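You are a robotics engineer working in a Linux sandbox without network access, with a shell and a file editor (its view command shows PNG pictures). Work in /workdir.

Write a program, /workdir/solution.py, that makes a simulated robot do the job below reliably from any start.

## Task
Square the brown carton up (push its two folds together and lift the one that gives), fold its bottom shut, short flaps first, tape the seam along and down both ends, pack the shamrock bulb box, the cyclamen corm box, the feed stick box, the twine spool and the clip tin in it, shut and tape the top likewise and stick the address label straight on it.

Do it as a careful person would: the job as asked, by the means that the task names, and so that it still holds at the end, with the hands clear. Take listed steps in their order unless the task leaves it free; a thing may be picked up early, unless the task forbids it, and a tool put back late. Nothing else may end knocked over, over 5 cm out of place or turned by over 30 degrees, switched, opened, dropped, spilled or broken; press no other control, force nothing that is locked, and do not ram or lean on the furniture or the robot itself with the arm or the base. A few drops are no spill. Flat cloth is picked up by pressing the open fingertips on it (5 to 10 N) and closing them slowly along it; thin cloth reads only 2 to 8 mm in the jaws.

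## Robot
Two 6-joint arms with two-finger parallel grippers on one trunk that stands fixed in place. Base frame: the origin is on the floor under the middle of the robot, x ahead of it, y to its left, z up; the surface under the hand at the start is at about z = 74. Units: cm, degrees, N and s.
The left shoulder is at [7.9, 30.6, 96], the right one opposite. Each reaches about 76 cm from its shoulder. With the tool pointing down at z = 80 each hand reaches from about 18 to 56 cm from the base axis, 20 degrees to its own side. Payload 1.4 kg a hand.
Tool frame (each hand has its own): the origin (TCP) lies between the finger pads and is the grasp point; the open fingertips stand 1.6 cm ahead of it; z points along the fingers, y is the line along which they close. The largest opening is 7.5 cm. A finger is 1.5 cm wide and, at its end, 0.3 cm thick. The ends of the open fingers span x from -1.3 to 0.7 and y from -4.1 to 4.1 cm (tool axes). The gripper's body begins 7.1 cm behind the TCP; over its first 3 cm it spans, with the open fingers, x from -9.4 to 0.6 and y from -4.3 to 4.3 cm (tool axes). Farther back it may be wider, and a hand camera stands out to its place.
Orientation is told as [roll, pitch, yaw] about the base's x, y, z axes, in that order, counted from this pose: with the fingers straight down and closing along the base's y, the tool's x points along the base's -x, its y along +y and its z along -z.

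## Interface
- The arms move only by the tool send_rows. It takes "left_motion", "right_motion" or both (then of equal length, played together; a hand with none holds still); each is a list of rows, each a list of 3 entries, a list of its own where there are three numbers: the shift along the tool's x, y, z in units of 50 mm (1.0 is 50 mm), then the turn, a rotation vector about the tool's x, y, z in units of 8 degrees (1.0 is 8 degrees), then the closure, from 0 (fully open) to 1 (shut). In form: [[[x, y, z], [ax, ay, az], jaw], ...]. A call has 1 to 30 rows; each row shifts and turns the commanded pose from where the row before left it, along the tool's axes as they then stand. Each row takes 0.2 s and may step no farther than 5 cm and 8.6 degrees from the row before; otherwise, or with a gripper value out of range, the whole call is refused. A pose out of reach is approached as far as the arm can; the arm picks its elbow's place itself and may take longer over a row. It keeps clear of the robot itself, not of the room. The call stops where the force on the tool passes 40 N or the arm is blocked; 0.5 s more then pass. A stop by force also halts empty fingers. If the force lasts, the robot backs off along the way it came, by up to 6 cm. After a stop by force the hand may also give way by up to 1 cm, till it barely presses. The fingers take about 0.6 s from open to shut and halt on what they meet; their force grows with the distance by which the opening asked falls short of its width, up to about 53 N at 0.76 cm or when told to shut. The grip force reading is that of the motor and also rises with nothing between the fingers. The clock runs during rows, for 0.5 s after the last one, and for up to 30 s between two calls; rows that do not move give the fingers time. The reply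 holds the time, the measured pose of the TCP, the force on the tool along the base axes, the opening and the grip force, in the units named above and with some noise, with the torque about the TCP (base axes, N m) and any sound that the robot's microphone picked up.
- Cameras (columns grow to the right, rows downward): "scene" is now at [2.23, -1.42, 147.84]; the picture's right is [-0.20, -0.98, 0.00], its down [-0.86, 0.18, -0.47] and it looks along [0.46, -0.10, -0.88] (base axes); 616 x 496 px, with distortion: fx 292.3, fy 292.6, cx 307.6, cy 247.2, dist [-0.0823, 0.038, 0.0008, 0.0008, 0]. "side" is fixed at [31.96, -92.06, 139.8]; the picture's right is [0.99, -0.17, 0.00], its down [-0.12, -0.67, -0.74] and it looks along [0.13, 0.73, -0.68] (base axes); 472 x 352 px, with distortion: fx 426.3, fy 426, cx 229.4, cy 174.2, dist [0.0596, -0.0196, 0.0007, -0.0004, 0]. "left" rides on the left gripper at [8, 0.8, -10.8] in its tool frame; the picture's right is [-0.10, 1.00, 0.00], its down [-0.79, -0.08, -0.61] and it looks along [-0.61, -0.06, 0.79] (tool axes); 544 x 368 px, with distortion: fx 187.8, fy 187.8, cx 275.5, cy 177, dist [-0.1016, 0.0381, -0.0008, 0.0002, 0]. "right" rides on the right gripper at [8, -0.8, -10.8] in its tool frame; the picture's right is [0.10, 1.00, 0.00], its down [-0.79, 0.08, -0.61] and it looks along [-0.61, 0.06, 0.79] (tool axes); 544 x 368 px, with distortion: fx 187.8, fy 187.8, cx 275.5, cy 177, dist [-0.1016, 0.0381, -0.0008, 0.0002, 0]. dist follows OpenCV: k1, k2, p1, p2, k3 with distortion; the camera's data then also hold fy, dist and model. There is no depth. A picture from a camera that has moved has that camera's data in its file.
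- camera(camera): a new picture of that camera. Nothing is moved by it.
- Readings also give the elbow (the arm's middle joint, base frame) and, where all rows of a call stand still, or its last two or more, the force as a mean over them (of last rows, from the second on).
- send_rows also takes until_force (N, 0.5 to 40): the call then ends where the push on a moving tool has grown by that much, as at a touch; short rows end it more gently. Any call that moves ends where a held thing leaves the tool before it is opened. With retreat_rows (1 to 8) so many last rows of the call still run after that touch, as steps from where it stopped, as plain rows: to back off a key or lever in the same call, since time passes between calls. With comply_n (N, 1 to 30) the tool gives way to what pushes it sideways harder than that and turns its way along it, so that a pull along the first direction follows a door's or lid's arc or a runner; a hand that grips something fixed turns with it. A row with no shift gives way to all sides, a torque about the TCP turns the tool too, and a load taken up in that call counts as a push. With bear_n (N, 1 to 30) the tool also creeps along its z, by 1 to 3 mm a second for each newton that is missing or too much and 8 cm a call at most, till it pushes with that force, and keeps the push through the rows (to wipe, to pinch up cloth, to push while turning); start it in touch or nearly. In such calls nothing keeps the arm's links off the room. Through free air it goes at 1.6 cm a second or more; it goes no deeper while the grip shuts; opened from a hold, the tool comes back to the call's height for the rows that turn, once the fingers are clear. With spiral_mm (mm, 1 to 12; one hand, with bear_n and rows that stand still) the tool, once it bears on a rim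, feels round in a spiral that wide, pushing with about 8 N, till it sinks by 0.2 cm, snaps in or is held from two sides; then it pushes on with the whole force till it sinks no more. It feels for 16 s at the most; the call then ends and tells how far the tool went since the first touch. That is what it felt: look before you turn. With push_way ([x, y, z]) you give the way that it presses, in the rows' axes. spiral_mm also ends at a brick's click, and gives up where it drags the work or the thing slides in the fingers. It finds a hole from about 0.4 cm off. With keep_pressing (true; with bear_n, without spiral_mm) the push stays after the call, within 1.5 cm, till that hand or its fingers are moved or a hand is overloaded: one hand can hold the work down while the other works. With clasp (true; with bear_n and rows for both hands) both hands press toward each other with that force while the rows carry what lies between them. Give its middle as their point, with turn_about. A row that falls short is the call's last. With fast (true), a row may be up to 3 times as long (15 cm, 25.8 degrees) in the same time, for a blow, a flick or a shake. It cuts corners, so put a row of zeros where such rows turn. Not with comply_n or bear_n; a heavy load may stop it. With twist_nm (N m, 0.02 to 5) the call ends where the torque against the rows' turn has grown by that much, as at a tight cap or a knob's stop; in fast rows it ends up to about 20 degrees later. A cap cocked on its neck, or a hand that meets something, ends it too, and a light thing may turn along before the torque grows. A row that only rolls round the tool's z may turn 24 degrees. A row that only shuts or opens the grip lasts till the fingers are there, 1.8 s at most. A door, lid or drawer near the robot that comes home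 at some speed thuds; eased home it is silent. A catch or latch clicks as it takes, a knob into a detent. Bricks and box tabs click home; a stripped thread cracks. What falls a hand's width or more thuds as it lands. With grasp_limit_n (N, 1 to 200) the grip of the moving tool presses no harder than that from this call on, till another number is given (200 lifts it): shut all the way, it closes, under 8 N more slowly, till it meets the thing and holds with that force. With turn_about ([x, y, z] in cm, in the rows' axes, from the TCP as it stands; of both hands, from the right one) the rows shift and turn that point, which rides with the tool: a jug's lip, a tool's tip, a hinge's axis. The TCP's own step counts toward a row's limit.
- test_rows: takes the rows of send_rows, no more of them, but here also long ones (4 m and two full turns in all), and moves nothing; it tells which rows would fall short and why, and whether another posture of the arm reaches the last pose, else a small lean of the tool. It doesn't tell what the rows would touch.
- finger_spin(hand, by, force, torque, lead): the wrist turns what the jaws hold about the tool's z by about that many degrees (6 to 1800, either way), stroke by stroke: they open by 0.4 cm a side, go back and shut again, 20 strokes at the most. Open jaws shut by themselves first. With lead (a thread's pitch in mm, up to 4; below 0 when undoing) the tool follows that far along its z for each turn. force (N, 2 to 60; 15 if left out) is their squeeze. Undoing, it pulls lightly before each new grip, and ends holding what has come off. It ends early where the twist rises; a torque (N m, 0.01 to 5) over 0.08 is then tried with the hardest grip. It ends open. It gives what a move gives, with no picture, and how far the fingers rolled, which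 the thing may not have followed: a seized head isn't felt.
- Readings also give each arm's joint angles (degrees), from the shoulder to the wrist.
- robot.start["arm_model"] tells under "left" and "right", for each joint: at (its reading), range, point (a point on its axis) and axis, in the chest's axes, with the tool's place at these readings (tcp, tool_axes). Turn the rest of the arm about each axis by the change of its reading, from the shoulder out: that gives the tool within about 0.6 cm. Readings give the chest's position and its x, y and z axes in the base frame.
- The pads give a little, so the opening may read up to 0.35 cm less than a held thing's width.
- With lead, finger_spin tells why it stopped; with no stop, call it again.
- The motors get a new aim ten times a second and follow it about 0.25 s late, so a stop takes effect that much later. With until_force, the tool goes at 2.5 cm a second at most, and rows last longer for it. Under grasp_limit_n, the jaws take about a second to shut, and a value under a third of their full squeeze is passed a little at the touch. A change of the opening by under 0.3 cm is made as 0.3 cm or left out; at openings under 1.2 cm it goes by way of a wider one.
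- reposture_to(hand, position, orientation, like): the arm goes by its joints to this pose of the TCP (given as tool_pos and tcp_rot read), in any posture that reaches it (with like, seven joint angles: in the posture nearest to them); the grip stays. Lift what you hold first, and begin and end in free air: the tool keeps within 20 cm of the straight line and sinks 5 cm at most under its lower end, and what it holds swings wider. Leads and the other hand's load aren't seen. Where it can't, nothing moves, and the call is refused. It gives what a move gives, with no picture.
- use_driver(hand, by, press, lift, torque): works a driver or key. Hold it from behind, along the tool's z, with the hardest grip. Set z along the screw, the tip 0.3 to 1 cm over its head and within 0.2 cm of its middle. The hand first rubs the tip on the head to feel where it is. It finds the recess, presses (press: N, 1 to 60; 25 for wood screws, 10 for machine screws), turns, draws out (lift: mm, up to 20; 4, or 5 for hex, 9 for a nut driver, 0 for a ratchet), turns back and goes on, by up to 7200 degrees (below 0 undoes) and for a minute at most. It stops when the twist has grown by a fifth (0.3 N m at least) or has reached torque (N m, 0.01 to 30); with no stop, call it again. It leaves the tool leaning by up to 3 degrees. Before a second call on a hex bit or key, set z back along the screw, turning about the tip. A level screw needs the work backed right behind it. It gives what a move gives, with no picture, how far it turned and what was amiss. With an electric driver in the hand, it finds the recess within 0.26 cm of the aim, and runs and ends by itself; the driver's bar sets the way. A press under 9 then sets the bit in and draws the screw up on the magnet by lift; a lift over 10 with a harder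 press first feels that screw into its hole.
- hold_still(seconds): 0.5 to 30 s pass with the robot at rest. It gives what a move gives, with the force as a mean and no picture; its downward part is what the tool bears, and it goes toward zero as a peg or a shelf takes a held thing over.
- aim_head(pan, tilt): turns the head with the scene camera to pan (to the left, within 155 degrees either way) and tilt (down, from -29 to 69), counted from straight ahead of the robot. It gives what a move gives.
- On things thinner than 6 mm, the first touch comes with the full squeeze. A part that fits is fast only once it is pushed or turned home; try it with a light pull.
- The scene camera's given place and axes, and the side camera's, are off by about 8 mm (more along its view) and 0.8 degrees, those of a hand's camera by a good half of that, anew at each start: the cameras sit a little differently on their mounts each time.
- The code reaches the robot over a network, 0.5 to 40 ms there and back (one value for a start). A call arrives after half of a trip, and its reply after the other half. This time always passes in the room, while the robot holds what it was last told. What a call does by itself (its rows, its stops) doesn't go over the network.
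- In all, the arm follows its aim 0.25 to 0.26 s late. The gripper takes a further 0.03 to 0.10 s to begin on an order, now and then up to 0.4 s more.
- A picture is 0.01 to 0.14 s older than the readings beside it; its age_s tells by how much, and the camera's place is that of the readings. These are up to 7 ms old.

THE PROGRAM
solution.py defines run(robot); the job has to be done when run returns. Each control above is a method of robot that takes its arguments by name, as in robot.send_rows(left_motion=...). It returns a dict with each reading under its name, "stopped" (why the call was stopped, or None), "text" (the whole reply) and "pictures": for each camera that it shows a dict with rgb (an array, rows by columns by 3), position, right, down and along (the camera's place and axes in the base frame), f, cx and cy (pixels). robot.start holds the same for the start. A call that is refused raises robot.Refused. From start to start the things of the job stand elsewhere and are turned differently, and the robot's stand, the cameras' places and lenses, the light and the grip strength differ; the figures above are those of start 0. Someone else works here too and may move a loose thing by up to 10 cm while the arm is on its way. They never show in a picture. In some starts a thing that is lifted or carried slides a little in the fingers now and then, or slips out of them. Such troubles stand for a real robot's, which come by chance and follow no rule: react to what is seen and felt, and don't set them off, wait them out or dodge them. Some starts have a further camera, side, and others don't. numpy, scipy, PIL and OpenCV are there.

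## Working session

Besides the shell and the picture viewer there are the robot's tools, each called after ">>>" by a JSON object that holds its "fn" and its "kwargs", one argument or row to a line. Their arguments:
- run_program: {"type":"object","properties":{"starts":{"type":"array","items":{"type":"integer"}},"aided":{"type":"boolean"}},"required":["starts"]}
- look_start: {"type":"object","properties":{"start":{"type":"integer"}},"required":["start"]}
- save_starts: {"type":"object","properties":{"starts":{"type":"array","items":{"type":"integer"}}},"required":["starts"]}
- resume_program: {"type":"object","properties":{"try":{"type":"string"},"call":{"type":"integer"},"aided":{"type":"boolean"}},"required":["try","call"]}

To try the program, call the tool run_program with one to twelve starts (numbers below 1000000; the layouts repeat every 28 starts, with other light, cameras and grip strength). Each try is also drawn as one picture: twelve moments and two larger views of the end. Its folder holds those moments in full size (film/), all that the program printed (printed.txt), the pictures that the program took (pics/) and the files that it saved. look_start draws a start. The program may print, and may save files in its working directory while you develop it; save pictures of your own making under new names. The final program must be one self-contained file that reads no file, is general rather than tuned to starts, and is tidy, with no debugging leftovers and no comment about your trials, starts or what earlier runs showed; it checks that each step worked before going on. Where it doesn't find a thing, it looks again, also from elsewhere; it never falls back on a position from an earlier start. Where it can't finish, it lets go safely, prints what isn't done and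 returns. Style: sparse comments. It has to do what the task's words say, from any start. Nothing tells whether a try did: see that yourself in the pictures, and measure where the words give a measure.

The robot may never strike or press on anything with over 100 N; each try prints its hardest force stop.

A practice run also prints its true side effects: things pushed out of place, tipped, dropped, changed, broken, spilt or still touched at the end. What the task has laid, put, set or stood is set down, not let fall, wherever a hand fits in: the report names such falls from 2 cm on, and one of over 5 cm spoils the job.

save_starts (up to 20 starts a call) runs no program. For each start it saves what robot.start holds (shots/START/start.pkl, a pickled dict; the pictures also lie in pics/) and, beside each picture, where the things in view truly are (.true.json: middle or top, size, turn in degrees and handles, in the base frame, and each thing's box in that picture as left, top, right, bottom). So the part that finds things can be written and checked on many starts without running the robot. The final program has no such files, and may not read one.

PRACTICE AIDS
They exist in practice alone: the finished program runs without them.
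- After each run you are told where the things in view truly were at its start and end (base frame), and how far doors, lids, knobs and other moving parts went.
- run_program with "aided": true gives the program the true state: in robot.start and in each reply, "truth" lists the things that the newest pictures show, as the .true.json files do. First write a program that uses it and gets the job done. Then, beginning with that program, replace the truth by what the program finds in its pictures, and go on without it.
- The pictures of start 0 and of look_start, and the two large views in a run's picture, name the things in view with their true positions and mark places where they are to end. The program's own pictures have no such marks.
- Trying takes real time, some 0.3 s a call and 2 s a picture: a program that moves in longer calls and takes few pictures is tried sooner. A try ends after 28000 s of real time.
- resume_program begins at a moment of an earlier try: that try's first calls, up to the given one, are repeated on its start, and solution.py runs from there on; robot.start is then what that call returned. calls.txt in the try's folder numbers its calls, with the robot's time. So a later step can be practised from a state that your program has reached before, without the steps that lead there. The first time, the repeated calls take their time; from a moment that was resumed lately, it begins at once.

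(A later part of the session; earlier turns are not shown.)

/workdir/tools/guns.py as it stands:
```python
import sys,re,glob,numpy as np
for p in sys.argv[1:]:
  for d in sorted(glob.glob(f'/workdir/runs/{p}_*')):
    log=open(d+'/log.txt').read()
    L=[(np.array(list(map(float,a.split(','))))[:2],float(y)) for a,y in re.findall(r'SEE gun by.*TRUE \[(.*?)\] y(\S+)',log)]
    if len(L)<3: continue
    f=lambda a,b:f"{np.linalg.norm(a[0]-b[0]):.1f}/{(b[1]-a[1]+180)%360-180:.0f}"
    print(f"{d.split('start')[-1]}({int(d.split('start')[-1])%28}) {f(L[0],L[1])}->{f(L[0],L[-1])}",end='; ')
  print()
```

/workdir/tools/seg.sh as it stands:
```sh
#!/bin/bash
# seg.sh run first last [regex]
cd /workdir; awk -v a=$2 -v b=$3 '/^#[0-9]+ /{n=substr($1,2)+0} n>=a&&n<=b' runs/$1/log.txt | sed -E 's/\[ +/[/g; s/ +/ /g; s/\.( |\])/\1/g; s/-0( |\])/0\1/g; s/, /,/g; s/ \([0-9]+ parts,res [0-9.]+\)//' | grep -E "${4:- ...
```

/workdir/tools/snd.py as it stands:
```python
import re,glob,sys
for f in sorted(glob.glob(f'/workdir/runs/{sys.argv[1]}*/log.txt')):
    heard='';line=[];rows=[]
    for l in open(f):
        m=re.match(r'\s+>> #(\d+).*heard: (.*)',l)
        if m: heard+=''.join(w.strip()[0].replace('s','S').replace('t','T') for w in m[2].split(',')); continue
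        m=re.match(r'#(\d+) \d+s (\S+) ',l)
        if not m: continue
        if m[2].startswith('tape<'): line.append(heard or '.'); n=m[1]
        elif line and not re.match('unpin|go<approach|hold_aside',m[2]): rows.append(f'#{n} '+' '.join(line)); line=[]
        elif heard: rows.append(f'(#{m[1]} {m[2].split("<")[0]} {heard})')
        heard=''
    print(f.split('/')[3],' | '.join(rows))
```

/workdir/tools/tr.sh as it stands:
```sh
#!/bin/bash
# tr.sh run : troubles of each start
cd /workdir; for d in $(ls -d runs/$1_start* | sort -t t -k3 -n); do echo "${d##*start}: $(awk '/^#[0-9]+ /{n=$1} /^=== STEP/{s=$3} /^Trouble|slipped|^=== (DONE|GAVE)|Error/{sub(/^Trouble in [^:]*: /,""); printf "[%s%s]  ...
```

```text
truly, at the start (base frame, cm): brown carton middle [40.5, -20.9, 74.2], turned -92.0 degrees; shamrock bulb box middle [26.9, 2.4, 76.0], turned 89.0 degrees; brown carton inside top [36.0, -20.8, 82.8], turned -92.0 degrees; cyclamen corm box middle [40.1, 0.9, 76.0], turned -140.0 degrees; feed stick box middle [40.1, 26.4, 75.2], turned -155.0 degrees; twine spool middle [37.2, 11.4, 75.9], turned -105.0 degrees; clip tin middle [25.1, 18.6, 75.5], turned 91.0 degrees; address label middle [52.7, 3.1, 81.5], turned -112.0 degrees; brown carton left bottom flap middle [31.6, -17.1, 74.9], turned to 0.0 degrees (shut 90.0, open 0.0); brown carton front bottom flap middle [31.1, -20.6, 74.2], turned to 0.0 degrees (shut 90.0, open 0.0); brown carton left wall middle [40.6, -17.4, 74.9], turned to 2.0 degrees (shut 90.0, open 0.0); brown carton back bottom flap middle [30.6, -37.6, 75.2], turned to 0.0 degrees (shut 90.0, open 0.0); brown carton back wall middle [40.0, -37.9, 75.2], turned to 178.0 degrees (shut 90.0, open 0.0); brown carton left top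 flap middle [49.6, -17.7, 74.9], turned to 0.0 degrees (shut 90.0, open 0.0); brown carton front top flap middle [49.9, -21.2, 74.2], turned to 0.0 degrees (shut 90.0, open 0.0); spider plantlet middle [39.9, 63.3, 79.8], turned 90.0 degrees
truly, at the end (base frame, cm): brown carton middle [49.8, -15.1, 79.2], turned -47.0 degrees; shamrock bulb box middle [50.7, -22.9, 76.7], turned -46.0 degrees; brown carton inside top [43.4, -21.0, 74.8], turned -47.0 degrees; cyclamen corm box middle [46.2, -27.3, 76.7], turned -45.0 degrees; feed stick box middle [41.8, -13.7, 75.9], turned 132.0 degrees; twine spool middle [36.7, -17.1, 76.6], turned 29.0 degrees; clip tin middle [41.2, -21.7, 75.8], turned 145.0 degrees; address label middle [39.9, -22.8, 84.5], turned -136.0 degrees; spider plantlet middle [39.9, 63.3, 79.8], turned 90.0 degrees; spider plantlet middle [46.9, 63.3, 79.8], turned 90.0 degrees; red tape gun middle [43.9, -64.1, 76.9], turned 21.0 degrees; brown carton back wall middle [37.1, -27.0, 79.2], turned to 89.9 degrees (shut 90.0, open 0.0); brown carton back top flap middle [40.2, -24.0, 84.3], turned to 90.2 degrees (shut 90.0, open 0.0); blue vial middle [41.5, 74.0, 78.1], turned 90.0 degrees; cuttings block middle [50.5, 63.5, 76.1], turned -90.0 degrees; purple cutting middle [54.0, 63.8, 79.8], turned 90.0 degrees
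truly, parts that move: brown carton left bottom flap turns from 90 (shut) to 0 (open) degrees: 0 at the start, 0 to 129.7 on the way, 89.7 at the end; brown carton front bottom flap turns from 90 (shut) to 0 (open) degrees: 0 at the start, -0.4 to 90.3 on the way, 90 at the end; brown carton left wall turns from 90 (shut) to 0 (open) degrees: 2 at the start, 2 to 135 on the way, 90.1 at the end; brown carton back bottom flap turns from 90 (shut) to 0 (open) degrees: 0 at the start, 0 to 90.3 on the way, 90 at the end; brown carton back wall turns from 90 (shut) to 0 (open) degrees: 178 at the start, 45 to 178 on the way, 89.9 at the end; brown carton left top flap turns from 90 (shut) to 0 (open) degrees: 0 at the start, 0 to 127.8 on the way, 90 at the end; brown carton front top flap turns from 90 (shut) to 0 (open) degrees: 0 at the start, -0.9 to 90.3 on the way, 90.2 at the end; brown carton back top flap turns from 90 (shut) to 0 (open) degrees: 0 at the start, -2.1 to 90.3 on the way, 90.2 at the end

start 249: the program ran to its end; ended at 1470 s after 540 calls; force stops 0; side effects: none; picture: runs/136_start249/film.png
truly, at the start (base frame, cm): brown carton middle [49.6, -24.2, 74.2], turned -70.0 degrees; shamrock bulb box middle [45.1, 9.9, 76.0], turned 62.0 degrees; brown carton inside top [45.4, -25.8, 82.8], turned -70.0 degrees; cyclamen corm box middle [72.7, 14.5, 76.0], turned 65.0 degrees; feed stick box middle [39.6, 26.8, 75.2], turned 88.0 degrees; twine spool middle [59.6, 18.9, 75.9], turned 159.0 degrees; clip tin middle [39.7, -5.6, 75.5], turned 16.0 degrees; address label middle [55.4, 5.4, 81.5], turned -101.0 degrees; brown carton left bottom flap middle [40.0, -24.0, 74.9], turned to 0.0 degrees (shut 90.0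, open 0.0); brown carton front bottom flap middle [40.8, -27.5, 74.2], turned to 0.0 degrees (shut 90.0, open 0.0); brown carton left wall middle [48.4, -20.9, 74.9], turned to 2.0 degrees (shut 90.0, open 0.0); brown carton left top flap middle [56.8, -17.8, 74.9], turned to 0.0 degrees (shut 90.0, open 0.0); brown carton front top flap middle [58.4, -21.0, 74.2], turned to 0.0 degrees (shut 90.0, open 0.0); brown carton back bottom flap middle [46.7, -43.4, 75.2], turned to 0.0 degrees (shut 90.0, open 0.0); spider plantlet middle [49.9, 63.3, 79.8], turned 90.0 degrees; brown carton back wall middle [55.5, -40.1, 75.2], turned to 178.0 degrees (shut 90.0, open 0.0)
truly, at the end (base frame, cm): brown carton middle [49.2, -12.5, 79.2], turned -43.0 degrees; shamrock bulb box middle [50.0, -19.9, 76.7], turned -43.0 degrees; brown carton inside top [43.3, -18.8, 74.8], turned -43.0 degrees; cyclamen corm box middle [46.1, -25.0, 76.7], turned -40.0 degrees; feed stick box middle [41.7, -12.0, 75.9], turned 140.0 degrees; twine spool middle [36.9, -15.9, 76.6], turned 116.0 degrees; clip tin middle [41.7, -19.9, 75.8], turned -68.0 degrees; address label middle [39.8, -21.3, 84.5], turned -132.0 degrees; spider plantlet middle [49.9, 63.3, 79.8], turned 90.0 degrees; brown carton back wall middle [37.4, -25.2, 79.2], turned to 90.3 degrees (shut 90.0, open 0.0); brown carton back top flap middle [40.4, -22.0, 84.3], turned to 90.2 degrees (shut 90.0, open 0.0); brown carton right top flap middle [49.1, -24.2, 83.9], turned to 90.0 degrees (shut 90.0, open 0.0); spider plantlet middle [56.9, 63.3, 79.8], turned 90.0 degrees; red tape gun middle [53.7, -63.3, 76.9], turned 2.0 degrees; blue vial middle [51.5, 74.0, 78.1], turned 90.0 degrees; brown carton back bottom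 flap middle [40.4, -22.0, 74.2], turned to 90.0 degrees (shut 90.0, open 0.0)
truly, parts that move: brown carton left bottom flap turns from 90 (shut) to 0 (open) degrees: 0 at the start, 0 to 128.1 on the way, 89.7 at the end; brown carton front bottom flap turns from 90 (shut) to 0 (open) degrees: 0 at the start, -0.2 to 90.3 on the way, 90 at the end; brown carton left wall turns from 90 (shut) to 0 (open) degrees: 2 at the start, 2 to 135 on the way, 89.7 at the end; brown carton left top flap turns from 90 (shut) to 0 (open) degrees: 0 at the start, 0 to 126.4 on the way, 90 at the end; brown carton front top flap turns from 90 (shut) to 0 (open) degrees: 0 at the start, 0 to 90.3 on the way, 90.2 at the end; brown carton back bottom flap turns from 90 (shut) to 0 (open) degrees: 0 at the start, 0 to 90.3 on the way, 90 at the end; brown carton back wall turns from 90 (shut) to 0 (open) degrees: 178 at the start, 45 to 178 on the way, 90.3 at the end; brown carton right bottom flap turns from 90 (shut) to 0 (open) degrees: -0 at the start, -0 to 131 on the way, 89.7 at the end

start 250: the program ran to its end; ended at 1345 s after 514 calls; force stops 0; side effects: none; picture: runs/136_start250/film.png
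truly, at the start (base frame, cm): shamrock bulb box middle [29.8, 9.8, 76.0], turned 135.0 degrees; brown carton inside top [40.0, -11.5, 82.8], turned -90.0 degrees; cyclamen corm box middle [53.1, 26.8, 76.0], turned -66.0 degrees; feed stick box middle [42.3, 6.1, 75.2], turned 45.0 degrees; twine spool middle [41.9, 28.6, 75.9], turned 108.0 degrees; clip tin middle [64.7, 22.4, 75.5], turned -34.0 degrees; address label middle [54.0, 9.0, 81.5], turned -90.0 degrees; brown carton left bottom flap middle [35.5, -8.0, 74.9], turned to 0.0 degrees (shut 90.0, open 0.0); brown carton front bottom flap middle [35.1, -11.5, 74.2], turned to 0.0 degrees (shut 90.0, open 0.0); brown carton left wall middle [44.5, -8.0, 74.9], turned to 2.0 degrees (shut 90.0, open 0.0); spider plantlet middle [44.9, 68.3, 79.8], turned 90.0 degrees; brown carton back bottom flap middle [35.1, -28.5, 75.2], turned to 0.0 degrees (shut 90.0, open 0.0); brown carton left top flap middle [53.5, -8.0, 74.9], turned to 0.0 degrees (shut 90.0, open 0.0); spider plantlet middle [51.9, 68.3, 79.8], turned 90.0 degrees; brown carton front top flap middle [53.9, -11.5, 74.2], turned to 0.0 degrees (shut 90.0, open 0.0); brown carton back wall middle [44.5, -28.5, 75.2], turned to 178.0 degrees (shut 90.0, open 0.0)
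truly, at the end (base frame, cm): brown carton middle [49.6, -12.5, 79.2], turned -44.0 degrees; shamrock bulb box middle [50.4, -20.2, 76.7], turned 140.0 degrees; brown carton inside top [43.5, -18.7, 74.8], turned -44.0 degrees; feed stick box middle [41.4, -11.2, 75.9], turned -43.0 degrees; twine spool middle [41.7, -19.4, 76.2], turned -136.0 degrees; clip tin middle [36.6, -15.1, 76.2], turned -58.0 degrees; address label middle [40.0, -20.9, 84.5], turned -134.0 degrees; red tape gun middle [45.2, -54.3, 76.9], turned 10.0 degrees; spider plantlet middle [44.9, 68.3, 79.8], turned 90.0 degrees; brown carton back wall middle [37.5, -25.0, 79.2], turned to 90.2 degrees (shut 90.0, open 0.0); brown carton back top flap middle [40.5, -21.9, 84.3], turned to 90.2 degrees (shut 90.0, open 0.0); spider plantlet middle [51.9, 68.3, 79.8], turned 90.0 degrees; brown carton right top flap middle [49.2, -24.2, 83.9], turned to 90.0 degrees (shut 90.0, open 0.0); brown carton right wall middle [52.3, -27.2, 79.2], turned to 89.8 degrees (shut 90.0, open 0.0); brown carton back bottom flap middle [40.5, -21.9, 74.2], turned to 90.0 degrees (shut 90.0, open 0.0); brown carton left top flap middle [37.9, -13.3, 83.9], turned to 90.0 degrees (shut 90.0, open 0.0)
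truly, parts that move: brown carton left bottom flap turns from 90 (shut) to 0 (open) degrees: 0 at the start, 0 to 129.6 on the way, 89.7 at the end; brown carton front bottom flap turns from 90 (shut) to 0 (open) degrees: 0 at the start, -0.3 to 90.3 on the way, 90 at the end; brown carton left wall turns from 90 (shut) to 0 (open) degrees: 2 at the start, 2 to 135 on the way, 89.8 at the end; brown carton back bottom flap turns from 90 (shut) to 0 (open) degrees: 0 at the start, 0 to 90.3 on the way, 90 at the end; brown carton left top flap turns from 90 (shut) to 0 (open) degrees: 0 at the start, 0 to 123.6 on the way, 90 at the end; brown carton front top flap turns from 90 (shut) to 0 (open) degrees: 0 at the start, 0 to 90.3 on the way, 90.2 at the end; brown carton back wall turns from 90 (shut) to 0 (open) degrees: 178 at the start, 45 to 178 on the way, 90.2 at the end; brown carton right bottom flap turns from 90 (shut) to 0 (open) degrees: -0 at the start, -0 to 128.7 on the way, 89.7 at the end

start 251: the program ran to its end; ended at 1519 s after 572 calls; force stops 0; side effects: none; picture: runs/136_start251/film.png
truly, at the start (base frame, cm): brown carton middle [49.6, -14.1, 74.2], turned -89.0 degrees; shamrock bulb box middle [48.0, 11.1, 76.0], turned 163.0 degrees; brown carton inside top [45.1, -14.2, 82.8], turned -89.0 degrees; cyclamen corm box middle [64.0, 28.1, 76.0], turned -97.0 degrees; feed stick box middle [47.8, 24.0, 75.2], turned -131.0 degrees; twine spool middle [61.0, 16.8, 75.9], turned 116.0 degrees; clip tin middle [69.3, 18.9, 75.5], turned -114.0 degrees; address label middle [59.9, 4.5, 81.5], turned -92.0 degrees; brown carton left bottom flap middle [40.5, -10.8, 74.9], turned to 0.0 degrees (shut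 90.0, open 0.0); brown carton front bottom flap middle [40.2, -14.3, 74.2], turned to 0.0 degrees (shut 90.0, open 0.0); brown carton left wall middle [49.5, -10.5, 74.9], turned to 2.0 degrees (shut 90.0, open 0.0); spider plantlet middle [54.8, 63.3, 79.8], turned 90.0 degrees; brown carton back bottom flap middle [40.6, -31.3, 75.2], turned to 0.0 degrees (shut 90.0, open 0.0); brown carton right bottom flap middle [41.1, -34.8, 74.5], turned to -0.0 degrees (shut 90.0, open 0.0); brown carton back wall middle [50.0, -31.0, 75.2], turned to 178.0 degrees (shut 90.0, open 0.0); brown carton left top flap middle [58.5, -10.3, 74.9], turned to 0.0 degrees (shut 90.0, open 0.0)
truly, at the end (base frame, cm): brown carton middle [49.7, -11.5, 79.2], turned -41.0 degrees; shamrock bulb box middle [51.0, -19.0, 76.7], turned 139.0 degrees; brown carton inside top [44.0, -18.1, 74.8], turned -41.0 degrees; cyclamen corm box middle [47.4, -24.4, 76.7], turned 139.0 degrees; feed stick box middle [42.0, -10.4, 75.9], turned -38.0 degrees; twine spool middle [37.6, -14.7, 76.6], turned -167.0 degrees; clip tin middle [42.8, -19.1, 75.8], turned -76.0 degrees; address label middle [41.3, -20.7, 84.5], turned -129.0 degrees; brown carton back wall middle [38.3, -24.7, 79.2], turned to 90.1 degrees (shut 90.0, open 0.0); brown carton back top flap middle [41.1, -21.4, 84.3], turned to 90.2 degrees (shut 90.0, open 0.0); spider plantlet middle [54.8, 63.3, 79.8], turned 90.0 degrees; red tape gun middle [55.1, -55.2, 76.9], turned -11.0 degrees; brown carton right top flap middle [49.9, -23.2, 83.9], turned to 90.0 degrees (shut 90.0, open 0.0); brown carton back bottom flap middle [41.1, -21.4, 74.2], turned to 90.0 degrees (shut 90.0, open 0.0)
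truly, parts that move: brown carton left bottom flap turns from 90 (shut) to 0 (open) degrees: 0 at the start, 0 to 130.5 on the way, 89.7 at the end; brown carton front bottom flap turns from 90 (shut) to 0 (open) degrees: 0 at the start, -0.6 to 90.3 on the way, 90 at the end; brown carton left wall turns from 90 (shut) to 0 (open) degrees: 2 at the start, 2 to 108.2 on the way, 89.9 at the end; brown carton back bottom flap turns from 90 (shut) to 0 (open) degrees: 0 at the start, -0.7 to 90.3 on the way, 90 at the end; brown carton right bottom flap turns from 90 (shut) to 0 (open) degrees: -0 at the start, -0 to 130 on the way, 89.7 at the end; brown carton back wall turns from 90 (shut) to 0 (open) degrees: 178 at the start, 45 to 178 on the way, 90.1 at the end; brown carton left top flap turns from 90 (shut) to 0 (open) degrees: 0 at the start, 0 to 126 on the way, 90 at the end; brown carton front top flap turns from 90 (shut) to 0 (open) degrees: 0 at the start, 0 to 90.3 on the way, 90.2 at the end

start 252: the program ran to its end; ended at 1349 s after 523 calls; force stops 0; side effects: none; picture: runs/136_start252/film.png
truly, at the start (base frame, cm): brown carton middle [42.2, -27.3, 74.2], turned -89.0 degrees; shamrock bulb box middle [46.5, 17.8, 76.0], turned -52.0 degrees; brown carton inside top [37.8, -27.4, 82.8], turned -89.0 degrees; cyclamen corm box middle [48.0, -6.2, 76.0], turned 93.0 degrees; feed stick box middle [40.2, 1.1, 75.2], turned 100.0 degrees; twine spool middle [35.6, -8.7, 75.9], turned -150.0 degrees; clip tin middle [49.7, 4.9, 75.5], turned -59.0 degrees; address label middle [63.3, -5.1, 81.5], turned -101.0 degrees; brown carton left bottom flap middle [33.2, -24.0, 74.9], turned to 0.0 degrees (shut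 90.0, open 0.0); brown carton front bottom flap middle [32.8, -27.5, 74.2], turned to 0.0 degrees (shut 90.0, open 0.0); spider plantlet middle [49.9, 53.3, 79.8], turned 90.0 degrees; brown carton left wall middle [42.1, -23.8, 74.9], turned to 2.0 degrees (shut 90.0, open 0.0); brown carton back bottom flap middle [33.1, -44.5, 75.2], turned to 0.0 degrees (shut 90.0, open 0.0); brown carton left top flap middle [51.1, -23.7, 74.9], turned to 0.0 degrees (shut 90.0, open 0.0); brown carton back wall middle [42.5, -44.3, 75.2], turned to 178.0 degrees (shut 90.0, open 0.0); spider plantlet middle [56.9, 53.3, 79.8], turned 90.0 degrees
truly, at the end (base frame, cm): brown carton middle [49.2, -11.9, 79.2], turned -43.0 degrees; shamrock bulb box middle [50.2, -19.2, 76.7], turned -42.0 degrees; brown carton inside top [43.3, -18.3, 74.8], turned -43.0 degrees; cyclamen corm box middle [46.3, -24.4, 76.7], turned 138.0 degrees; feed stick box middle [41.4, -11.2, 75.9], turned -39.0 degrees; twine spool middle [37.1, -15.6, 76.6], turned -76.0 degrees; clip tin middle [41.7, -19.3, 75.8], turned 58.0 degrees; address label middle [40.0, -20.7, 84.5], turned -131.0 degrees; spider plantlet middle [49.9, 53.3, 79.8], turned 90.0 degrees; brown carton back wall middle [37.4, -24.7, 79.2], turned to 90.3 degrees (shut 90.0, open 0.0); brown carton back top flap middle [40.3, -21.5, 84.3], turned to 90.2 degrees (shut 90.0, open 0.0); spider plantlet middle [56.9, 53.3, 79.8], turned 90.0 degrees; blue vial middle [51.5, 64.0, 78.1], turned 90.0 degrees; brown carton right top flap middle [49.0, -23.7, 83.9], turned to 90.0 degrees (shut 90.0, open 0.0); blue vial middle [57.5, 64.0, 78.1], turned 90.0 degrees; cuttings block middle [60.5, 53.5, 76.1], turned -90.0 degrees
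truly, parts that move: brown carton left bottom flap turns from 90 (shut) to 0 (open) degrees: 0 at the start, 0 to 130 on the way, 89.7 at the end; brown carton front bottom flap turns from 90 (shut) to 0 (open) degrees: 0 at the start, -0.7 to 90.3 on the way, 90 at the end; brown carton left wall turns from 90 (shut) to 0 (open) degrees: 2 at the start, 2 to 135 on the way, 89.7 at the end; brown carton back bottom flap turns from 90 (shut) to 0 (open) degrees: 0 at the start, 0 to 90.3 on the way, 90 at the end; brown carton left top flap turns from 90 (shut) to 0 (open) degrees: 0 at the start, 0 to 126.8 on the way, 90 at the end; brown carton back wall turns from 90 (shut) to 0 (open) degrees: 178 at the start, 45 to 178 on the way, 90.3 at the end; brown carton front top flap turns from 90 (shut) to 0 (open) degrees: 0 at the start, 0 to 90.3 on the way, 90.2 at the end; brown carton back top flap turns from 90 (shut) to 0 (open) degrees: 0 at the start, -2.6 to 90.3 on the way, 90.2 at the end

start 253: the program ran to its end; ended at 1500 s after 566 calls; force stops 0; side effects: none; picture: runs/136_start253/film.png
truly, at the start (base frame, cm): shamrock bulb box middle [29.9, 14.8, 76.0], turned 151.0 degrees; brown carton inside top [42.0, -8.8, 82.8], turned -107.0 degrees; cyclamen corm box middle [41.7, 11.7, 76.0], turned -35.0 degrees; feed stick box middle [41.3, 38.5, 75.2], turned 9.0 degrees; twine spool middle [73.2, 20.1, 75.9], turned -72.0 degrees; clip tin middle [42.0, 26.1, 75.5], turned -90.0 degrees; address label middle [54.6, 17.4, 81.5], turned -67.0 degrees; brown carton front bottom flap middle [37.3, -7.3, 74.2], turned to 0.0 degrees (shut 90.0, open 0.0); brown carton left bottom flap middle [38.7, -4.0, 74.9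], turned to 0.0 degrees (shut 90.0, open 0.0); brown carton back bottom flap middle [32.2, -23.5, 75.2], turned to 0.0 degrees (shut 90.0, open 0.0); brown carton left wall middle [47.3, -6.7, 74.9], turned to 2.0 degrees (shut 90.0, open 0.0); brown carton right bottom flap middle [31.5, -27.0, 74.5], turned to -0.0 degrees (shut 90.0, open 0.0); brown carton back wall middle [41.1, -26.3, 75.2], turned to 178.0 degrees (shut 90.0, open 0.0); brown carton right wall middle [40.1, -29.7, 74.5], turned to 2.0 degrees (shut 90.0, open 0.0); label feeder middle [57.0, 18.4, 77.7], turned -67.0 degrees; brown carton left top flap middle [55.9, -9.4, 74.9], turned to 0.0 degrees (shut 90.0, open 0.0)
truly, at the end (base frame, cm): shamrock bulb box middle [49.7, -20.1, 76.7], turned 136.0 degrees; brown carton inside top [42.6, -18.5, 74.8], turned -44.0 degrees; cyclamen corm box middle [45.3, -24.8, 76.7], turned -41.0 degrees; feed stick box middle [40.8, -11.3, 75.9], turned 136.0 degrees; twine spool middle [40.8, -19.4, 76.2], turned -33.0 degrees; clip tin middle [36.3, -15.6, 76.2], turned -106.0 degrees; address label middle [39.4, -20.7, 84.5], turned -134.0 degrees; brown carton back wall middle [36.5, -24.7, 79.2], turned to 89.9 degrees (shut 90.0, open 0.0); brown carton back top flap middle [39.5, -21.6, 84.3], turned to 90.2 degrees (shut 90.0, open 0.0); red tape gun middle [53.3, -47.2, 76.9], turned -3.0 degrees; brown carton right top flap middle [48.3, -23.9, 83.9], turned to 90.0 degrees (shut 90.0, open 0.0); brown carton right wall middle [51.4, -26.9, 79.2], turned to 90.1 degrees (shut 90.0, open 0.0); brown carton back bottom flap middle [39.5, -21.6, 74.2], turned to 90.0 degrees (shut 90.0, open 0.0)
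truly, parts that move: brown carton front bottom flap turns from 90 (shut) to 0 (open) degrees: 0 at the start, 0 to 90.3 on the way, 90 at the end; brown carton left bottom flap turns from 90 (shut) to 0 (open) degrees: 0 at the start, 0 to 129.7 on the way, 89.7 at the end; brown carton back bottom flap turns from 90 (shut) to 0 (open) degrees: 0 at the start, 0 to 90.3 on the way, 90 at the end; brown carton left wall turns from 90 (shut) to 0 (open) degrees: 2 at the start, 2 to 110.2 on the way, 90.1 at the end; brown carton right bottom flap turns from 90 (shut) to 0 (open) degrees: -0 at the start, -0 to 128.8 on the way, 89.7 at the end; brown carton back wall turns from 90 (shut) to 0 (open) degrees: 178 at the start, 45 to 178 on the way, 89.9 at the end; brown carton right wall turns from 90 (shut) to 0 (open) degrees: 2 at the start, 2 to 135 on the way, 90.1 at the end; brown carton left top flap turns from 90 (shut) to 0 (open) degrees: 0 at the start, 0 to 125.1 on the way, 90 at the end
```

```bash
cd /workdir; tools/tr.sh 136; python3 tools/snd.py 136 | sed -e 's/(#[0-9]* //g; s/tape_//g; s/)//g' ; python3 tools/guns.py 134 136 | cut -c1-200; cp old/final_133.py solution.py; df -h . | tail -1
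```

```text
242: [10#545] === DONE at call 545 clock 1453 
243: [10#509] === DONE at call 509 clock 1308 
244: [10#523] === DONE at call 523 clock 1393 
245: [10#535] === DONE at call 535 clock 1426 
246: [6#330] the feed stick box has slipped from the left hand. [10#558] === DONE at call 558 clock 1420 
247: [6#350] the twine spool has slipped from the right hand. [10#528] === DONE at call 528 clock 1396 
248: [4#203] the tape did not take on the seam. [10#554] === DONE at call 554 clock 1441 
249: [10#540] === DONE at call 540 clock 1470 
250: [10#514] === DONE at call 514 clock 1344 
251: [6#331] the cyclamen corm box has slipped from the left hand. [10#572] === DONE at call 572 clock 1519 
252: [10#523] === DONE at call 523 clock 1349 
253: [6#299] the cyclamen corm box has slipped from the right hand. [6#399] the clip tin has slipped from the left hand. [10#566] === DONE at call 566 clock 1500 
136_start242 up rr | along rrr | along rrrrrr | down rr | down S | up rSr | up r | up r | along rrr | along rrrrrr | down rrSr | down S
136_start243 up r | up r | along rrr | along rrrrrr | down rr | down S | up rSr | up r | along rrr | along rrrrrr | down rrSr | down rS
136_start244 up rr | along rrrr | along rrrrrr | down rr | down S | up rSr | up r | along rrr | along rrrrrr | down rrSr | down S
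136_start245 up rr | along rrrr | along rrrrrr | down rr | down S | up rSr | up r | up r | along rrr | along rrrrrr | down rrSr | down S
136_start246 up rr | up r | along rrr | along rrrrrr | down rr | down S | up rSr | up r | up r | along rrr | along rrrrrr | down rrSr | down S
136_start247 up rr | along rrr | along rrrrrr | down rr | down S | up rSrr | up r | along rrr | along rrrrrr | down rrSr | down S
136_start248 up rr | go S | up rr | up r | along rrr | along rrrrrr | down rr | down S | up rSr | up r | along rrr | along rrrrrr | down rrSr | down S
136_start249 up rr | up r | along rrr | along rrrrrr | down rr | down S | up rSr | up r | up r | along rrr | along rrrrrr | down rrSr | down S
136_start250 up rr | up r | along rrr | along rrrrrr | down rr | down S | up r | up Srr | up r | along rrr | along rrrrrr | down rrSr | down S
136_start251 up rr | up r | along rrr | along rrrrrr | down rr | down S | up rSrr | up r | along rrr | along rrrrrr | down rrSr | down S
136_start252 up rr | along rrr | hold_aside r | along rrrrrr | down rr | down S | up rSr | up r | along rrr | along rrrrrrr | down rrSr | down S
136_start253 up rr | along rrr | along rrrrrr | down rr | down S | up rSr | up r | up r | along rrr | along rrrrrr | down rrSr | down rS
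230(6) 10.7/-123->0.5/-1; 231(7) 6.5/-115->0.5/-1; 232(8) 0.0/0->0.7/0; 233(9) 0.0/0->0.3/-1; 234(10) 0.0/0->1.4/-18; 235(11) 0.0/0->0.6/0; 236(12) 14.9/-110->1.6/-18; 237(13) 0.0/0->1.2/-1; 238(14) 0
242(18) 10.4/-132->0.8/0; 243(19) 0.0/0->0.7/-1; 244(20) 9.4/-153->2.2/-20; 245(21) 9.1/-95->0.3/0; 246(22) 0.0/0->0.7/-1; 247(23) 0.0/0->0.4/-1; 248(24) 0.0/0->0.7/0; 249(25) 4.7/-102->0.2/-1; 250(26
/dev/vda        252G   13G   69G  15% /
```

```bash
cd /workdir && W=200 tools/seg.sh 136_start248 190 210; python3 tools/guns.py 134 136 | tr ';' '\n' | sed 's/ [^ ]*->/ /' | tr '\n' ';'
```

```text
#190 SEE gun by right: [40.9 -68.4 -124.2] TRUE [40.5,-68.7,76.9] y-124.0 t0
#191 473s take_gun<tape_seam | r p[43.6 -62.2 77.1] e[0.4 0 0.5] a1 F[-1 1 0] o5.56
#192 474s take_gun<tape_seam | r p[43.5 -62.1 77.1] e[0.3 0 0.5] a1 F[-2 1 0] o2.17
#193 476s take_gun<tape_seam | r p[43.2 -62.2 81.2] e[0.1 0 -0.4] a0 F[1 0 -5] o2.17
#194 481s go<line_up | r p[59.3 -42.4 111.3] e[-0.1 0 0 ] a0 F[2 -1 -3] o2.17
#195 SEE roller model [19.4 0 -1 ] seen [19.3 0.7 -2 ] middle [27.3 0 11.7] TRUE [27 0.4 10.6]
#196 483s tape_up<tape | r p[57.2 -41.1 107.1] e[0 -0.1 -0.3] a0 F[3 -2 -3] o2.17
#197 485s tape_up<tape | r p[55 -38.8 107.3] e[0 -0.3 -0.1] a0 F[2 -2 -4] o2.17 | l p[33.6 -17 95 ] e[-0.3 -0.4 0.5] a2 F[-2 2 18] o7.49
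 >> #198 heard: rip,rip
#198 488s tape_up<tape | r p[54.6 -38.2 111.4] e[-0.4 0.2 0.5] a1 F[6 -5 -4] o2.17 | l p[33.7 -17.5 94.9] e[-0.3 -1 0.4] a3 F[-4 6 16] o7.49
#199 490s tape_up<tape | r p[54.5 -38.2 113.5] e[-0.4 0.2 1.1] a1 F[0 -1 -4] o2.17 | l p[33.7 -17.6 94.9] e[-0.3 -1 0.4] a3 F[0 1 18] o7.49
#200 493s tape_up<tape | r p[51.7 -35.1 116 ] e[0.4 -0.9 0.2] a4 F[3 -4 -2] o2.17 | l p[33.6 -17.5 94.9] e[-0.3 -1 0.4] a3 F[-2 3 16] o7.49
#201 497s tape_up<tape | r p[51.9 -35.1 116.9] e[0.6 -0.9 0.1] a3 F[5 -3 -2] o2.17 | l p[33.5 -17.6 94.9] e[-0.4 -1.1 0.4] a4 F[-3 3 16] o7.49
#202 501s tape_up<tape | r p[51.3 -34.5 117.9] e[0 -0.3 -0.1] a0 F[6 -3 0] o2.17 | l p[33.5 -17.8 94 ] e[-0.5 -1.2 -0.4] a3 F[-2 1 14] o7.49
#203 508s tape_along<tape | r p[46 -28.2 114.8] e[1.4 -1.7 0 ] a7 F[1 -2 -3] o2.17
Trouble in shutting and taping the bottom: the tape did not take on the seam.
#204 509s let_go<recover | l p[33.4 -18.2 95 ] e[-0.1 -0.4 0.9] a1 F[3 -4 2] o7.49 | r p[46.1 -28.4 115.3] e[0 -0.2 0.5] a1 F[1 -1 0] o2.17
#205 SEE find_carton<let_go carton [41.6 -21.6 87.7] way -49.3 shear 90 fits 0.37/0.01 0.24/0.07 0.37/0.04 0.36/0.06 0.37/0.04 0.33/0.03 0.30/0.03 0.30/0.04 0.37/0.01 0.33/0.00 0.34/0.01 0.40/0.01 0.3
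 carton [41.8 -21.8 87.6] moved[0.1 -0.2 -0.1] turned[0 0 0] shear 90 flaps [[41,93,48,87],[0,0,0,0]]
 >> #206 heard: snap
#206 519s go<lay_gun | r p[43.4 -62.3 80.9] e[0.2 -0.1 0.3] a1 F[0 0 -3] o2.17
#207 520s lay_gun<let_go | r p[43.1 -63 78.4] e[0 -0.8 1.8] a3 F[0 -1 0] o2.17
#208 521s lay_gun<let_go | r p[42.9 -62.7 77.5] e[-0.2 -0.5 0.9] a2 F[-2 2 1] o2.17
#209 522s lay_gun<let_go | r p[43.1 -62.5 77.3] e[0 -0.4 0.7] a1 F[-1 1 0] o5.56
#210 524s lay_gun<let_go | r p[43.3 -62.2 86.4] e[-0.1 -0.5 -0.2] a1 F[-3 2 -1] o5.56
230(6) 0.5/-1; 231(7) 0.5/-1; 232(8) 0.7/0; 233(9) 0.3/-1; 234(10) 1.4/-18; 235(11) 0.6/0; 236(12) 1.6/-18; 237(13) 1.2/-1; 238(14) 0.9/-1; 239(15) 1.1/0; 240(16) 0.5/-1; 241(17) 0.4/-1; ;242(18) 0.8/0; 243(19) 0.7/-1; 244(20) 2.2/-20; 245(21) 0.3/0; 246(22) 0.7/-1; 247(23) 0.4/-1; 248(24) 0.7/0; 249(25) 0.2/-1; 250(26) 0.3/0; 251(27) 0.3/1; 252(0) 0.6/-1; 253(1) 0.6/0; ;
```

```bash
cd /workdir && cat src/*.py > solution.py && cmp solution.py runs/133_start218/solution.py && echo same
```

```text
same
```

>>> {"fn": "run_program", "kwargs": {
  "starts": [258,260,261,262,263,264,265,267,269,270,272,273]
}}

```text
start 258: the program ran to its end; ended at 1325 s after 508 calls; force stops 0; side effects: none; picture: runs/137_start258/film.png
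truly, at the start (base frame, cm): brown carton middle [35.5, -26.9, 74.2], turned -71.0 degrees; shamrock bulb box middle [31.5, 3.8, 76.0], turned 163.0 degrees; brown carton inside top [31.2, -28.4, 82.8], turned -71.0 degrees; cyclamen corm box middle [41.5, -6.5, 76.0], turned -94.0 degrees; feed stick box middle [43.1, 2.5, 75.2], turned 167.0 degrees; twine spool middle [41.1, 12.5, 75.9], turned -65.0 degrees; clip tin middle [63.1, 8.6, 75.5], turned 84.0 degrees; address label middle [57.8, -2.8, 81.5], turned -85.0 degrees; brown carton left wall middle [34.3, -23.6, 74.9], turned to 2.0 degrees (shut 90.0, open 0.0); brown carton left bottom flap middle [25.8, -26.5, 74.9], turned to 0.0 degrees (shut 90.0, open 0.0); brown carton front bottom flap middle [26.6, -30.0, 74.2], turned to 0.0 degrees (shut 90.0, open 0.0); brown carton left top flap middle [42.8, -20.7, 74.9], turned to 0.0 degrees (shut 90.0, open 0.0); brown carton front top flap middle [44.3, -23.9, 74.2], turned to 0.0 degrees (shut 90.0, open 0.0); brown carton back wall middle [41.0, -43.0, 75.2], turned to 178.0 degrees (shut 90.0, open 0.0); spider plantlet middle [44.9, 53.3, 79.8], turned 90.0 degrees; brown carton back bottom flap middle [32.1, -46.1, 75.2], turned to 0.0 degrees (shut 90.0, open 0.0)
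truly, at the end (base frame, cm): brown carton middle [50.1, -19.3, 79.2], turned -51.0 degrees; shamrock bulb box middle [50.1, -26.6, 76.7], turned 128.0 degrees; brown carton inside top [43.4, -24.8, 74.8], turned -51.0 degrees; cyclamen corm box middle [45.4, -31.1, 76.7], turned 131.0 degrees; feed stick box middle [42.3, -17.6, 75.9], turned -51.0 degrees; twine spool middle [37.2, -21.0, 76.6], turned 65.0 degrees; clip tin middle [41.2, -25.6, 75.8], turned 93.0 degrees; address label middle [39.7, -26.0, 84.5], turned -140.0 degrees; spider plantlet middle [44.9, 53.3, 79.8], turned 90.0 degrees; brown carton back wall middle [36.7, -30.4, 79.2], turned to 90.3 degrees (shut 90.0, open 0.0); brown carton back top flap middle [40.0, -27.6, 84.3], turned to 90.2 degrees (shut 90.0, open 0.0); spider plantlet middle [51.9, 53.3, 79.8], turned 90.0 degrees; blue vial middle [46.5, 64.0, 78.1], turned 90.0 degrees; brown carton right top flap middle [48.4, -30.9, 83.9], turned to 89.9 degrees (shut 90.0, open 0.0); blue vial middle [52.5, 64.0, 78.1], turned 90.0 degrees; cuttings block middle [55.5, 53.5, 76.1], turned -90.0 degrees
truly, parts that move: brown carton left wall turns from 90 (shut) to 0 (open) degrees: 2 at the start, 2 to 135 on the way, 89.8 at the end; brown carton left bottom flap turns from 90 (shut) to 0 (open) degrees: 0 at the start, 0 to 129.2 on the way, 89.7 at the end; brown carton front bottom flap turns from 90 (shut) to 0 (open) degrees: 0 at the start, -0.8 to 90.3 on the way, 90 at the end; brown carton left top flap turns from 90 (shut) to 0 (open) degrees: 0 at the start, 0 to 123.4 on the way, 89.9 at the end; brown carton front top flap turns from 90 (shut) to 0 (open) degrees: 0 at the start, 0 to 90.3 on the way, 90.2 at the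 end; brown carton back wall turns from 90 (shut) to 0 (open) degrees: 178 at the start, 45 to 178 on the way, 90.3 at the end; brown carton back bottom flap turns from 90 (shut) to 0 (open) degrees: 0 at the start, -0.3 to 90.3 on the way, 90 at the end; brown carton back top flap turns from 90 (shut) to 0 (open) degrees: 0 at the start, -1.6 to 90.3 on the way, 90.2 at the end
The parcel is packed, taped and labelled.

start 260: the program ran to its end; ended at 1452 s after 552 calls; force stops 0; side effects: none; picture: runs/137_start260/film.png
truly, at the start (base frame, cm): brown carton middle [48.2, -15.7, 74.2], turned -67.0 degrees; shamrock bulb box middle [43.4, 31.4, 76.0], turned -11.0 degrees; brown carton inside top [44.1, -17.4, 82.8], turned -67.0 degrees; cyclamen corm box middle [36.6, 17.3, 76.0], turned 165.0 degrees; feed stick box middle [36.3, 4.6, 75.2], turned 81.0 degrees; twine spool middle [50.9, 8.7, 75.9], turned 70.0 degrees; clip tin middle [54.5, 25.5, 75.5], turned -22.0 degrees; address label middle [60.2, 8.6, 81.5], turned -95.0 degrees; brown carton left bottom flap middle [38.5, -16.0, 74.9], turned to 0.0 degrees (shut 90.0, open 0.0); brown carton front bottom flap middle [39.6, -19.4, 74.2], turned to 0.0 degrees (shut 90.0, open 0.0); brown carton left wall middle [46.8, -12.5, 74.9], turned to 2.0 degrees (shut 90.0, open 0.0); brown carton left top flap middle [55.1, -9.0, 74.9], turned to 0.0 degrees (shut 90.0, open 0.0); brown carton back bottom flap middle [46.2, -35.0, 75.2], turned to 0.0 degrees (shut 90.0, open 0.0); brown carton front top flap middle [56.8, -12.1, 74.2], turned to 0.0 degrees (shut 90.0, open 0.0); brown carton back wall middle [54.8, -31.4, 75.2], turned to 178.0 degrees (shut 90.0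, open 0.0); spider plantlet middle [49.9, 68.3, 79.8], turned 90.0 degrees
truly, at the end (base frame, cm): brown carton middle [48.7, -12.8, 79.2], turned -42.0 degrees; shamrock bulb box middle [49.6, -20.0, 76.7], turned -42.0 degrees; brown carton inside top [42.9, -19.2, 74.8], turned -42.0 degrees; cyclamen corm box middle [45.8, -25.0, 76.7], turned -41.0 degrees; feed stick box middle [41.0, -11.9, 75.9], turned -38.0 degrees; twine spool middle [36.5, -16.3, 76.6], turned -173.0 degrees; clip tin middle [41.4, -20.1, 75.8], turned 57.0 degrees; address label middle [40.1, -22.0, 84.5], turned -132.0 degrees; brown carton back wall middle [37.2, -25.8, 79.2], turned to 90.3 degrees (shut 90.0, open 0.0); brown carton back top flap middle [40.1, -22.6, 84.3], turned to 90.2 degrees (shut 90.0, open 0.0); red tape gun middle [51.9, -51.7, 76.9], turned -11.0 degrees; spider plantlet middle [49.9, 68.3, 79.8], turned 90.0 degrees; brown carton right top flap middle [48.8, -24.5, 83.9], turned to 90.0 degrees (shut 90.0, open 0.0); brown carton back bottom flap middle [40.1, -22.6, 74.2], turned to 90.0 degrees (shut 90.0, open 0.0); brown carton left top flap middle [37.1, -14.0, 83.9], turned to 90.0 degrees (shut 90.0, open 0.0); spider plantlet middle [56.9, 68.3, 79.8], turned 90.0 degrees
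truly, parts that move: brown carton left bottom flap turns from 90 (shut) to 0 (open) degrees: 0 at the start, 0 to 130.7 on the way, 89.7 at the end; brown carton front bottom flap turns from 90 (shut) to 0 (open) degrees: 0 at the start, -0.3 to 90.3 on the way, 90 at the end; brown carton left wall turns from 90 (shut) to 0 (open) degrees: 2 at the start, 2 to 135 on the way, 89.7 at the end; brown carton left top flap turns from 90 (shut) to 0 (open) degrees: 0 at the start, 0 to 127.9 on the way, 90 at the end; brown carton back bottom flap turns from 90 (shut) to 0 (open) degrees: 0 at the start, 0 to 90.3 on the way, 90 at the end; brown carton front top flap turns from 90 (shut) to 0 (open) degrees: 0 at the start, 0 to 90.3 on the way, 90.2 at the end; brown carton back wall turns from 90 (shut) to 0 (open) degrees: 178 at the start, 45 to 178 on the way, 90.3 at the end; brown carton back top flap turns from 90 (shut) to 0 (open) degrees: 0 at the start, -0.6 to 90.3 on the way, 90.2 at the end
The parcel is packed, taped and labelled.

start 261: the program ran to its end; ended at 1369 s after 521 calls; force stops 0; side effects: none; picture: runs/137_start261/film.png
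truly, at the start (base frame, cm): brown carton middle [37.0, -19.0, 74.2], turned -73.0 degrees; shamrock bulb box middle [37.9, 1.1, 76.0], turned 152.0 degrees; brown carton inside top [32.7, -20.3, 82.8], turned -73.0 degrees; cyclamen corm box middle [30.2, 27.9, 76.0], turned -170.0 degrees; feed stick box middle [41.3, 13.0, 75.2], turned 34.0 degrees; twine spool middle [52.2, 25.0, 75.9], turned -69.0 degrees; clip tin middle [62.5, 21.8, 75.5], turned 86.0 degrees; address label middle [53.4, 9.4, 81.5], turned -98.0 degrees; brown carton left bottom flap middle [27.4, -18.2, 74.9], turned to 0.0 degrees (shut 90.0, open 0.0); brown carton left wall middle [36.0, -15.7, 74.9], turned to 2.0 degrees (shut 90.0, open 0.0); brown carton front bottom flap middle [28.0, -21.7, 74.2], turned to 0.0 degrees (shut 90.0, open 0.0); brown carton left top flap middle [44.6, -13.1, 74.9], turned to 0.0 degrees (shut 90.0, open 0.0); brown carton front top flap middle [46.0, -16.4, 74.2], turned to 0.0 degrees (shut 90.0, open 0.0); brown carton back bottom flap middle [32.8, -38.0, 75.2], turned to 0.0 degrees (shut 90.0, open 0.0); brown carton back wall middle [41.8, -35.3, 75.2], turned to 178.0 degrees (shut 90.0, open 0.0); spider plantlet middle [44.9, 63.3, 79.8], turned 90.0 degrees
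truly, at the end (base frame, cm): brown carton middle [50.3, -12.1, 79.2], turned -49.0 degrees; shamrock bulb box middle [50.2, -19.3, 76.7], turned 132.0 degrees; brown carton inside top [43.7, -17.8, 74.8], turned -49.0 degrees; cyclamen corm box middle [46.0, -24.1, 76.7], turned 132.0 degrees; feed stick box middle [42.9, -10.8, 75.9], turned 129.0 degrees; twine spool middle [41.9, -18.3, 76.2], turned 42.0 degrees; clip tin middle [37.7, -14.1, 76.2], turned 56.0 degrees; address label middle [39.8, -19.5, 84.5], turned -139.0 degrees; red tape gun middle [49.4, -54.8, 76.9], turned 8.0 degrees; brown carton back wall middle [37.2, -23.5, 79.2], turned to 90.3 degrees (shut 90.0, open 0.0); spider plantlet middle [51.9, 63.3, 79.8], turned 90.0 degrees; brown carton back top flap middle [40.4, -20.7, 84.3], turned to 90.2 degrees (shut 90.0, open 0.0); brown carton right top flap middle [48.9, -23.8, 83.9], turned to 89.9 degrees (shut 90.0, open 0.0); cuttings block middle [55.5, 63.5, 76.1], turned -90.0 degrees; brown carton right wall middle [51.7, -27.0, 79.2], turned to 89.7 degrees (shut 90.0, open 0.0); purple cutting middle [59.0, 63.8, 79.8], turned 90.0 degrees
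truly, parts that move: brown carton left bottom flap turns from 90 (shut) to 0 (open) degrees: 0 at the start, 0 to 128.6 on the way, 89.7 at the end; brown carton left wall turns from 90 (shut) to 0 (open) degrees: 2 at the start, 2 to 135 on the way, 89.7 at the end; brown carton front bottom flap turns from 90 (shut) to 0 (open) degrees: 0 at the start, -0.9 to 90.3 on the way, 90 at the end; brown carton left top flap turns from 90 (shut) to 0 (open) degrees: 0 at the start, 0 to 126.1 on the way, 89.9 at the end; brown carton front top flap turns from 90 (shut) to 0 (open) degrees: 0 at the start, 0 to 90.3 on the way, 90.2 at the end; brown carton back bottom flap turns from 90 (shut) to 0 (open) degrees: 0 at the start, -0.5 to 90.3 on the way, 90 at the end; brown carton back wall turns from 90 (shut) to 0 (open) degrees: 178 at the start, 45 to 178 on the way, 90.3 at the end; brown carton back top flap turns from 90 (shut) to 0 (open) degrees: 0 at the start, -1.1 to 90.3 on the way, 90.2 at the end
The parcel is packed, taped and labelled.

start 262: the program ran to its end; ended at 1399 s after 528 calls; force stops 0; side effects: none; picture: runs/137_start262/film.png
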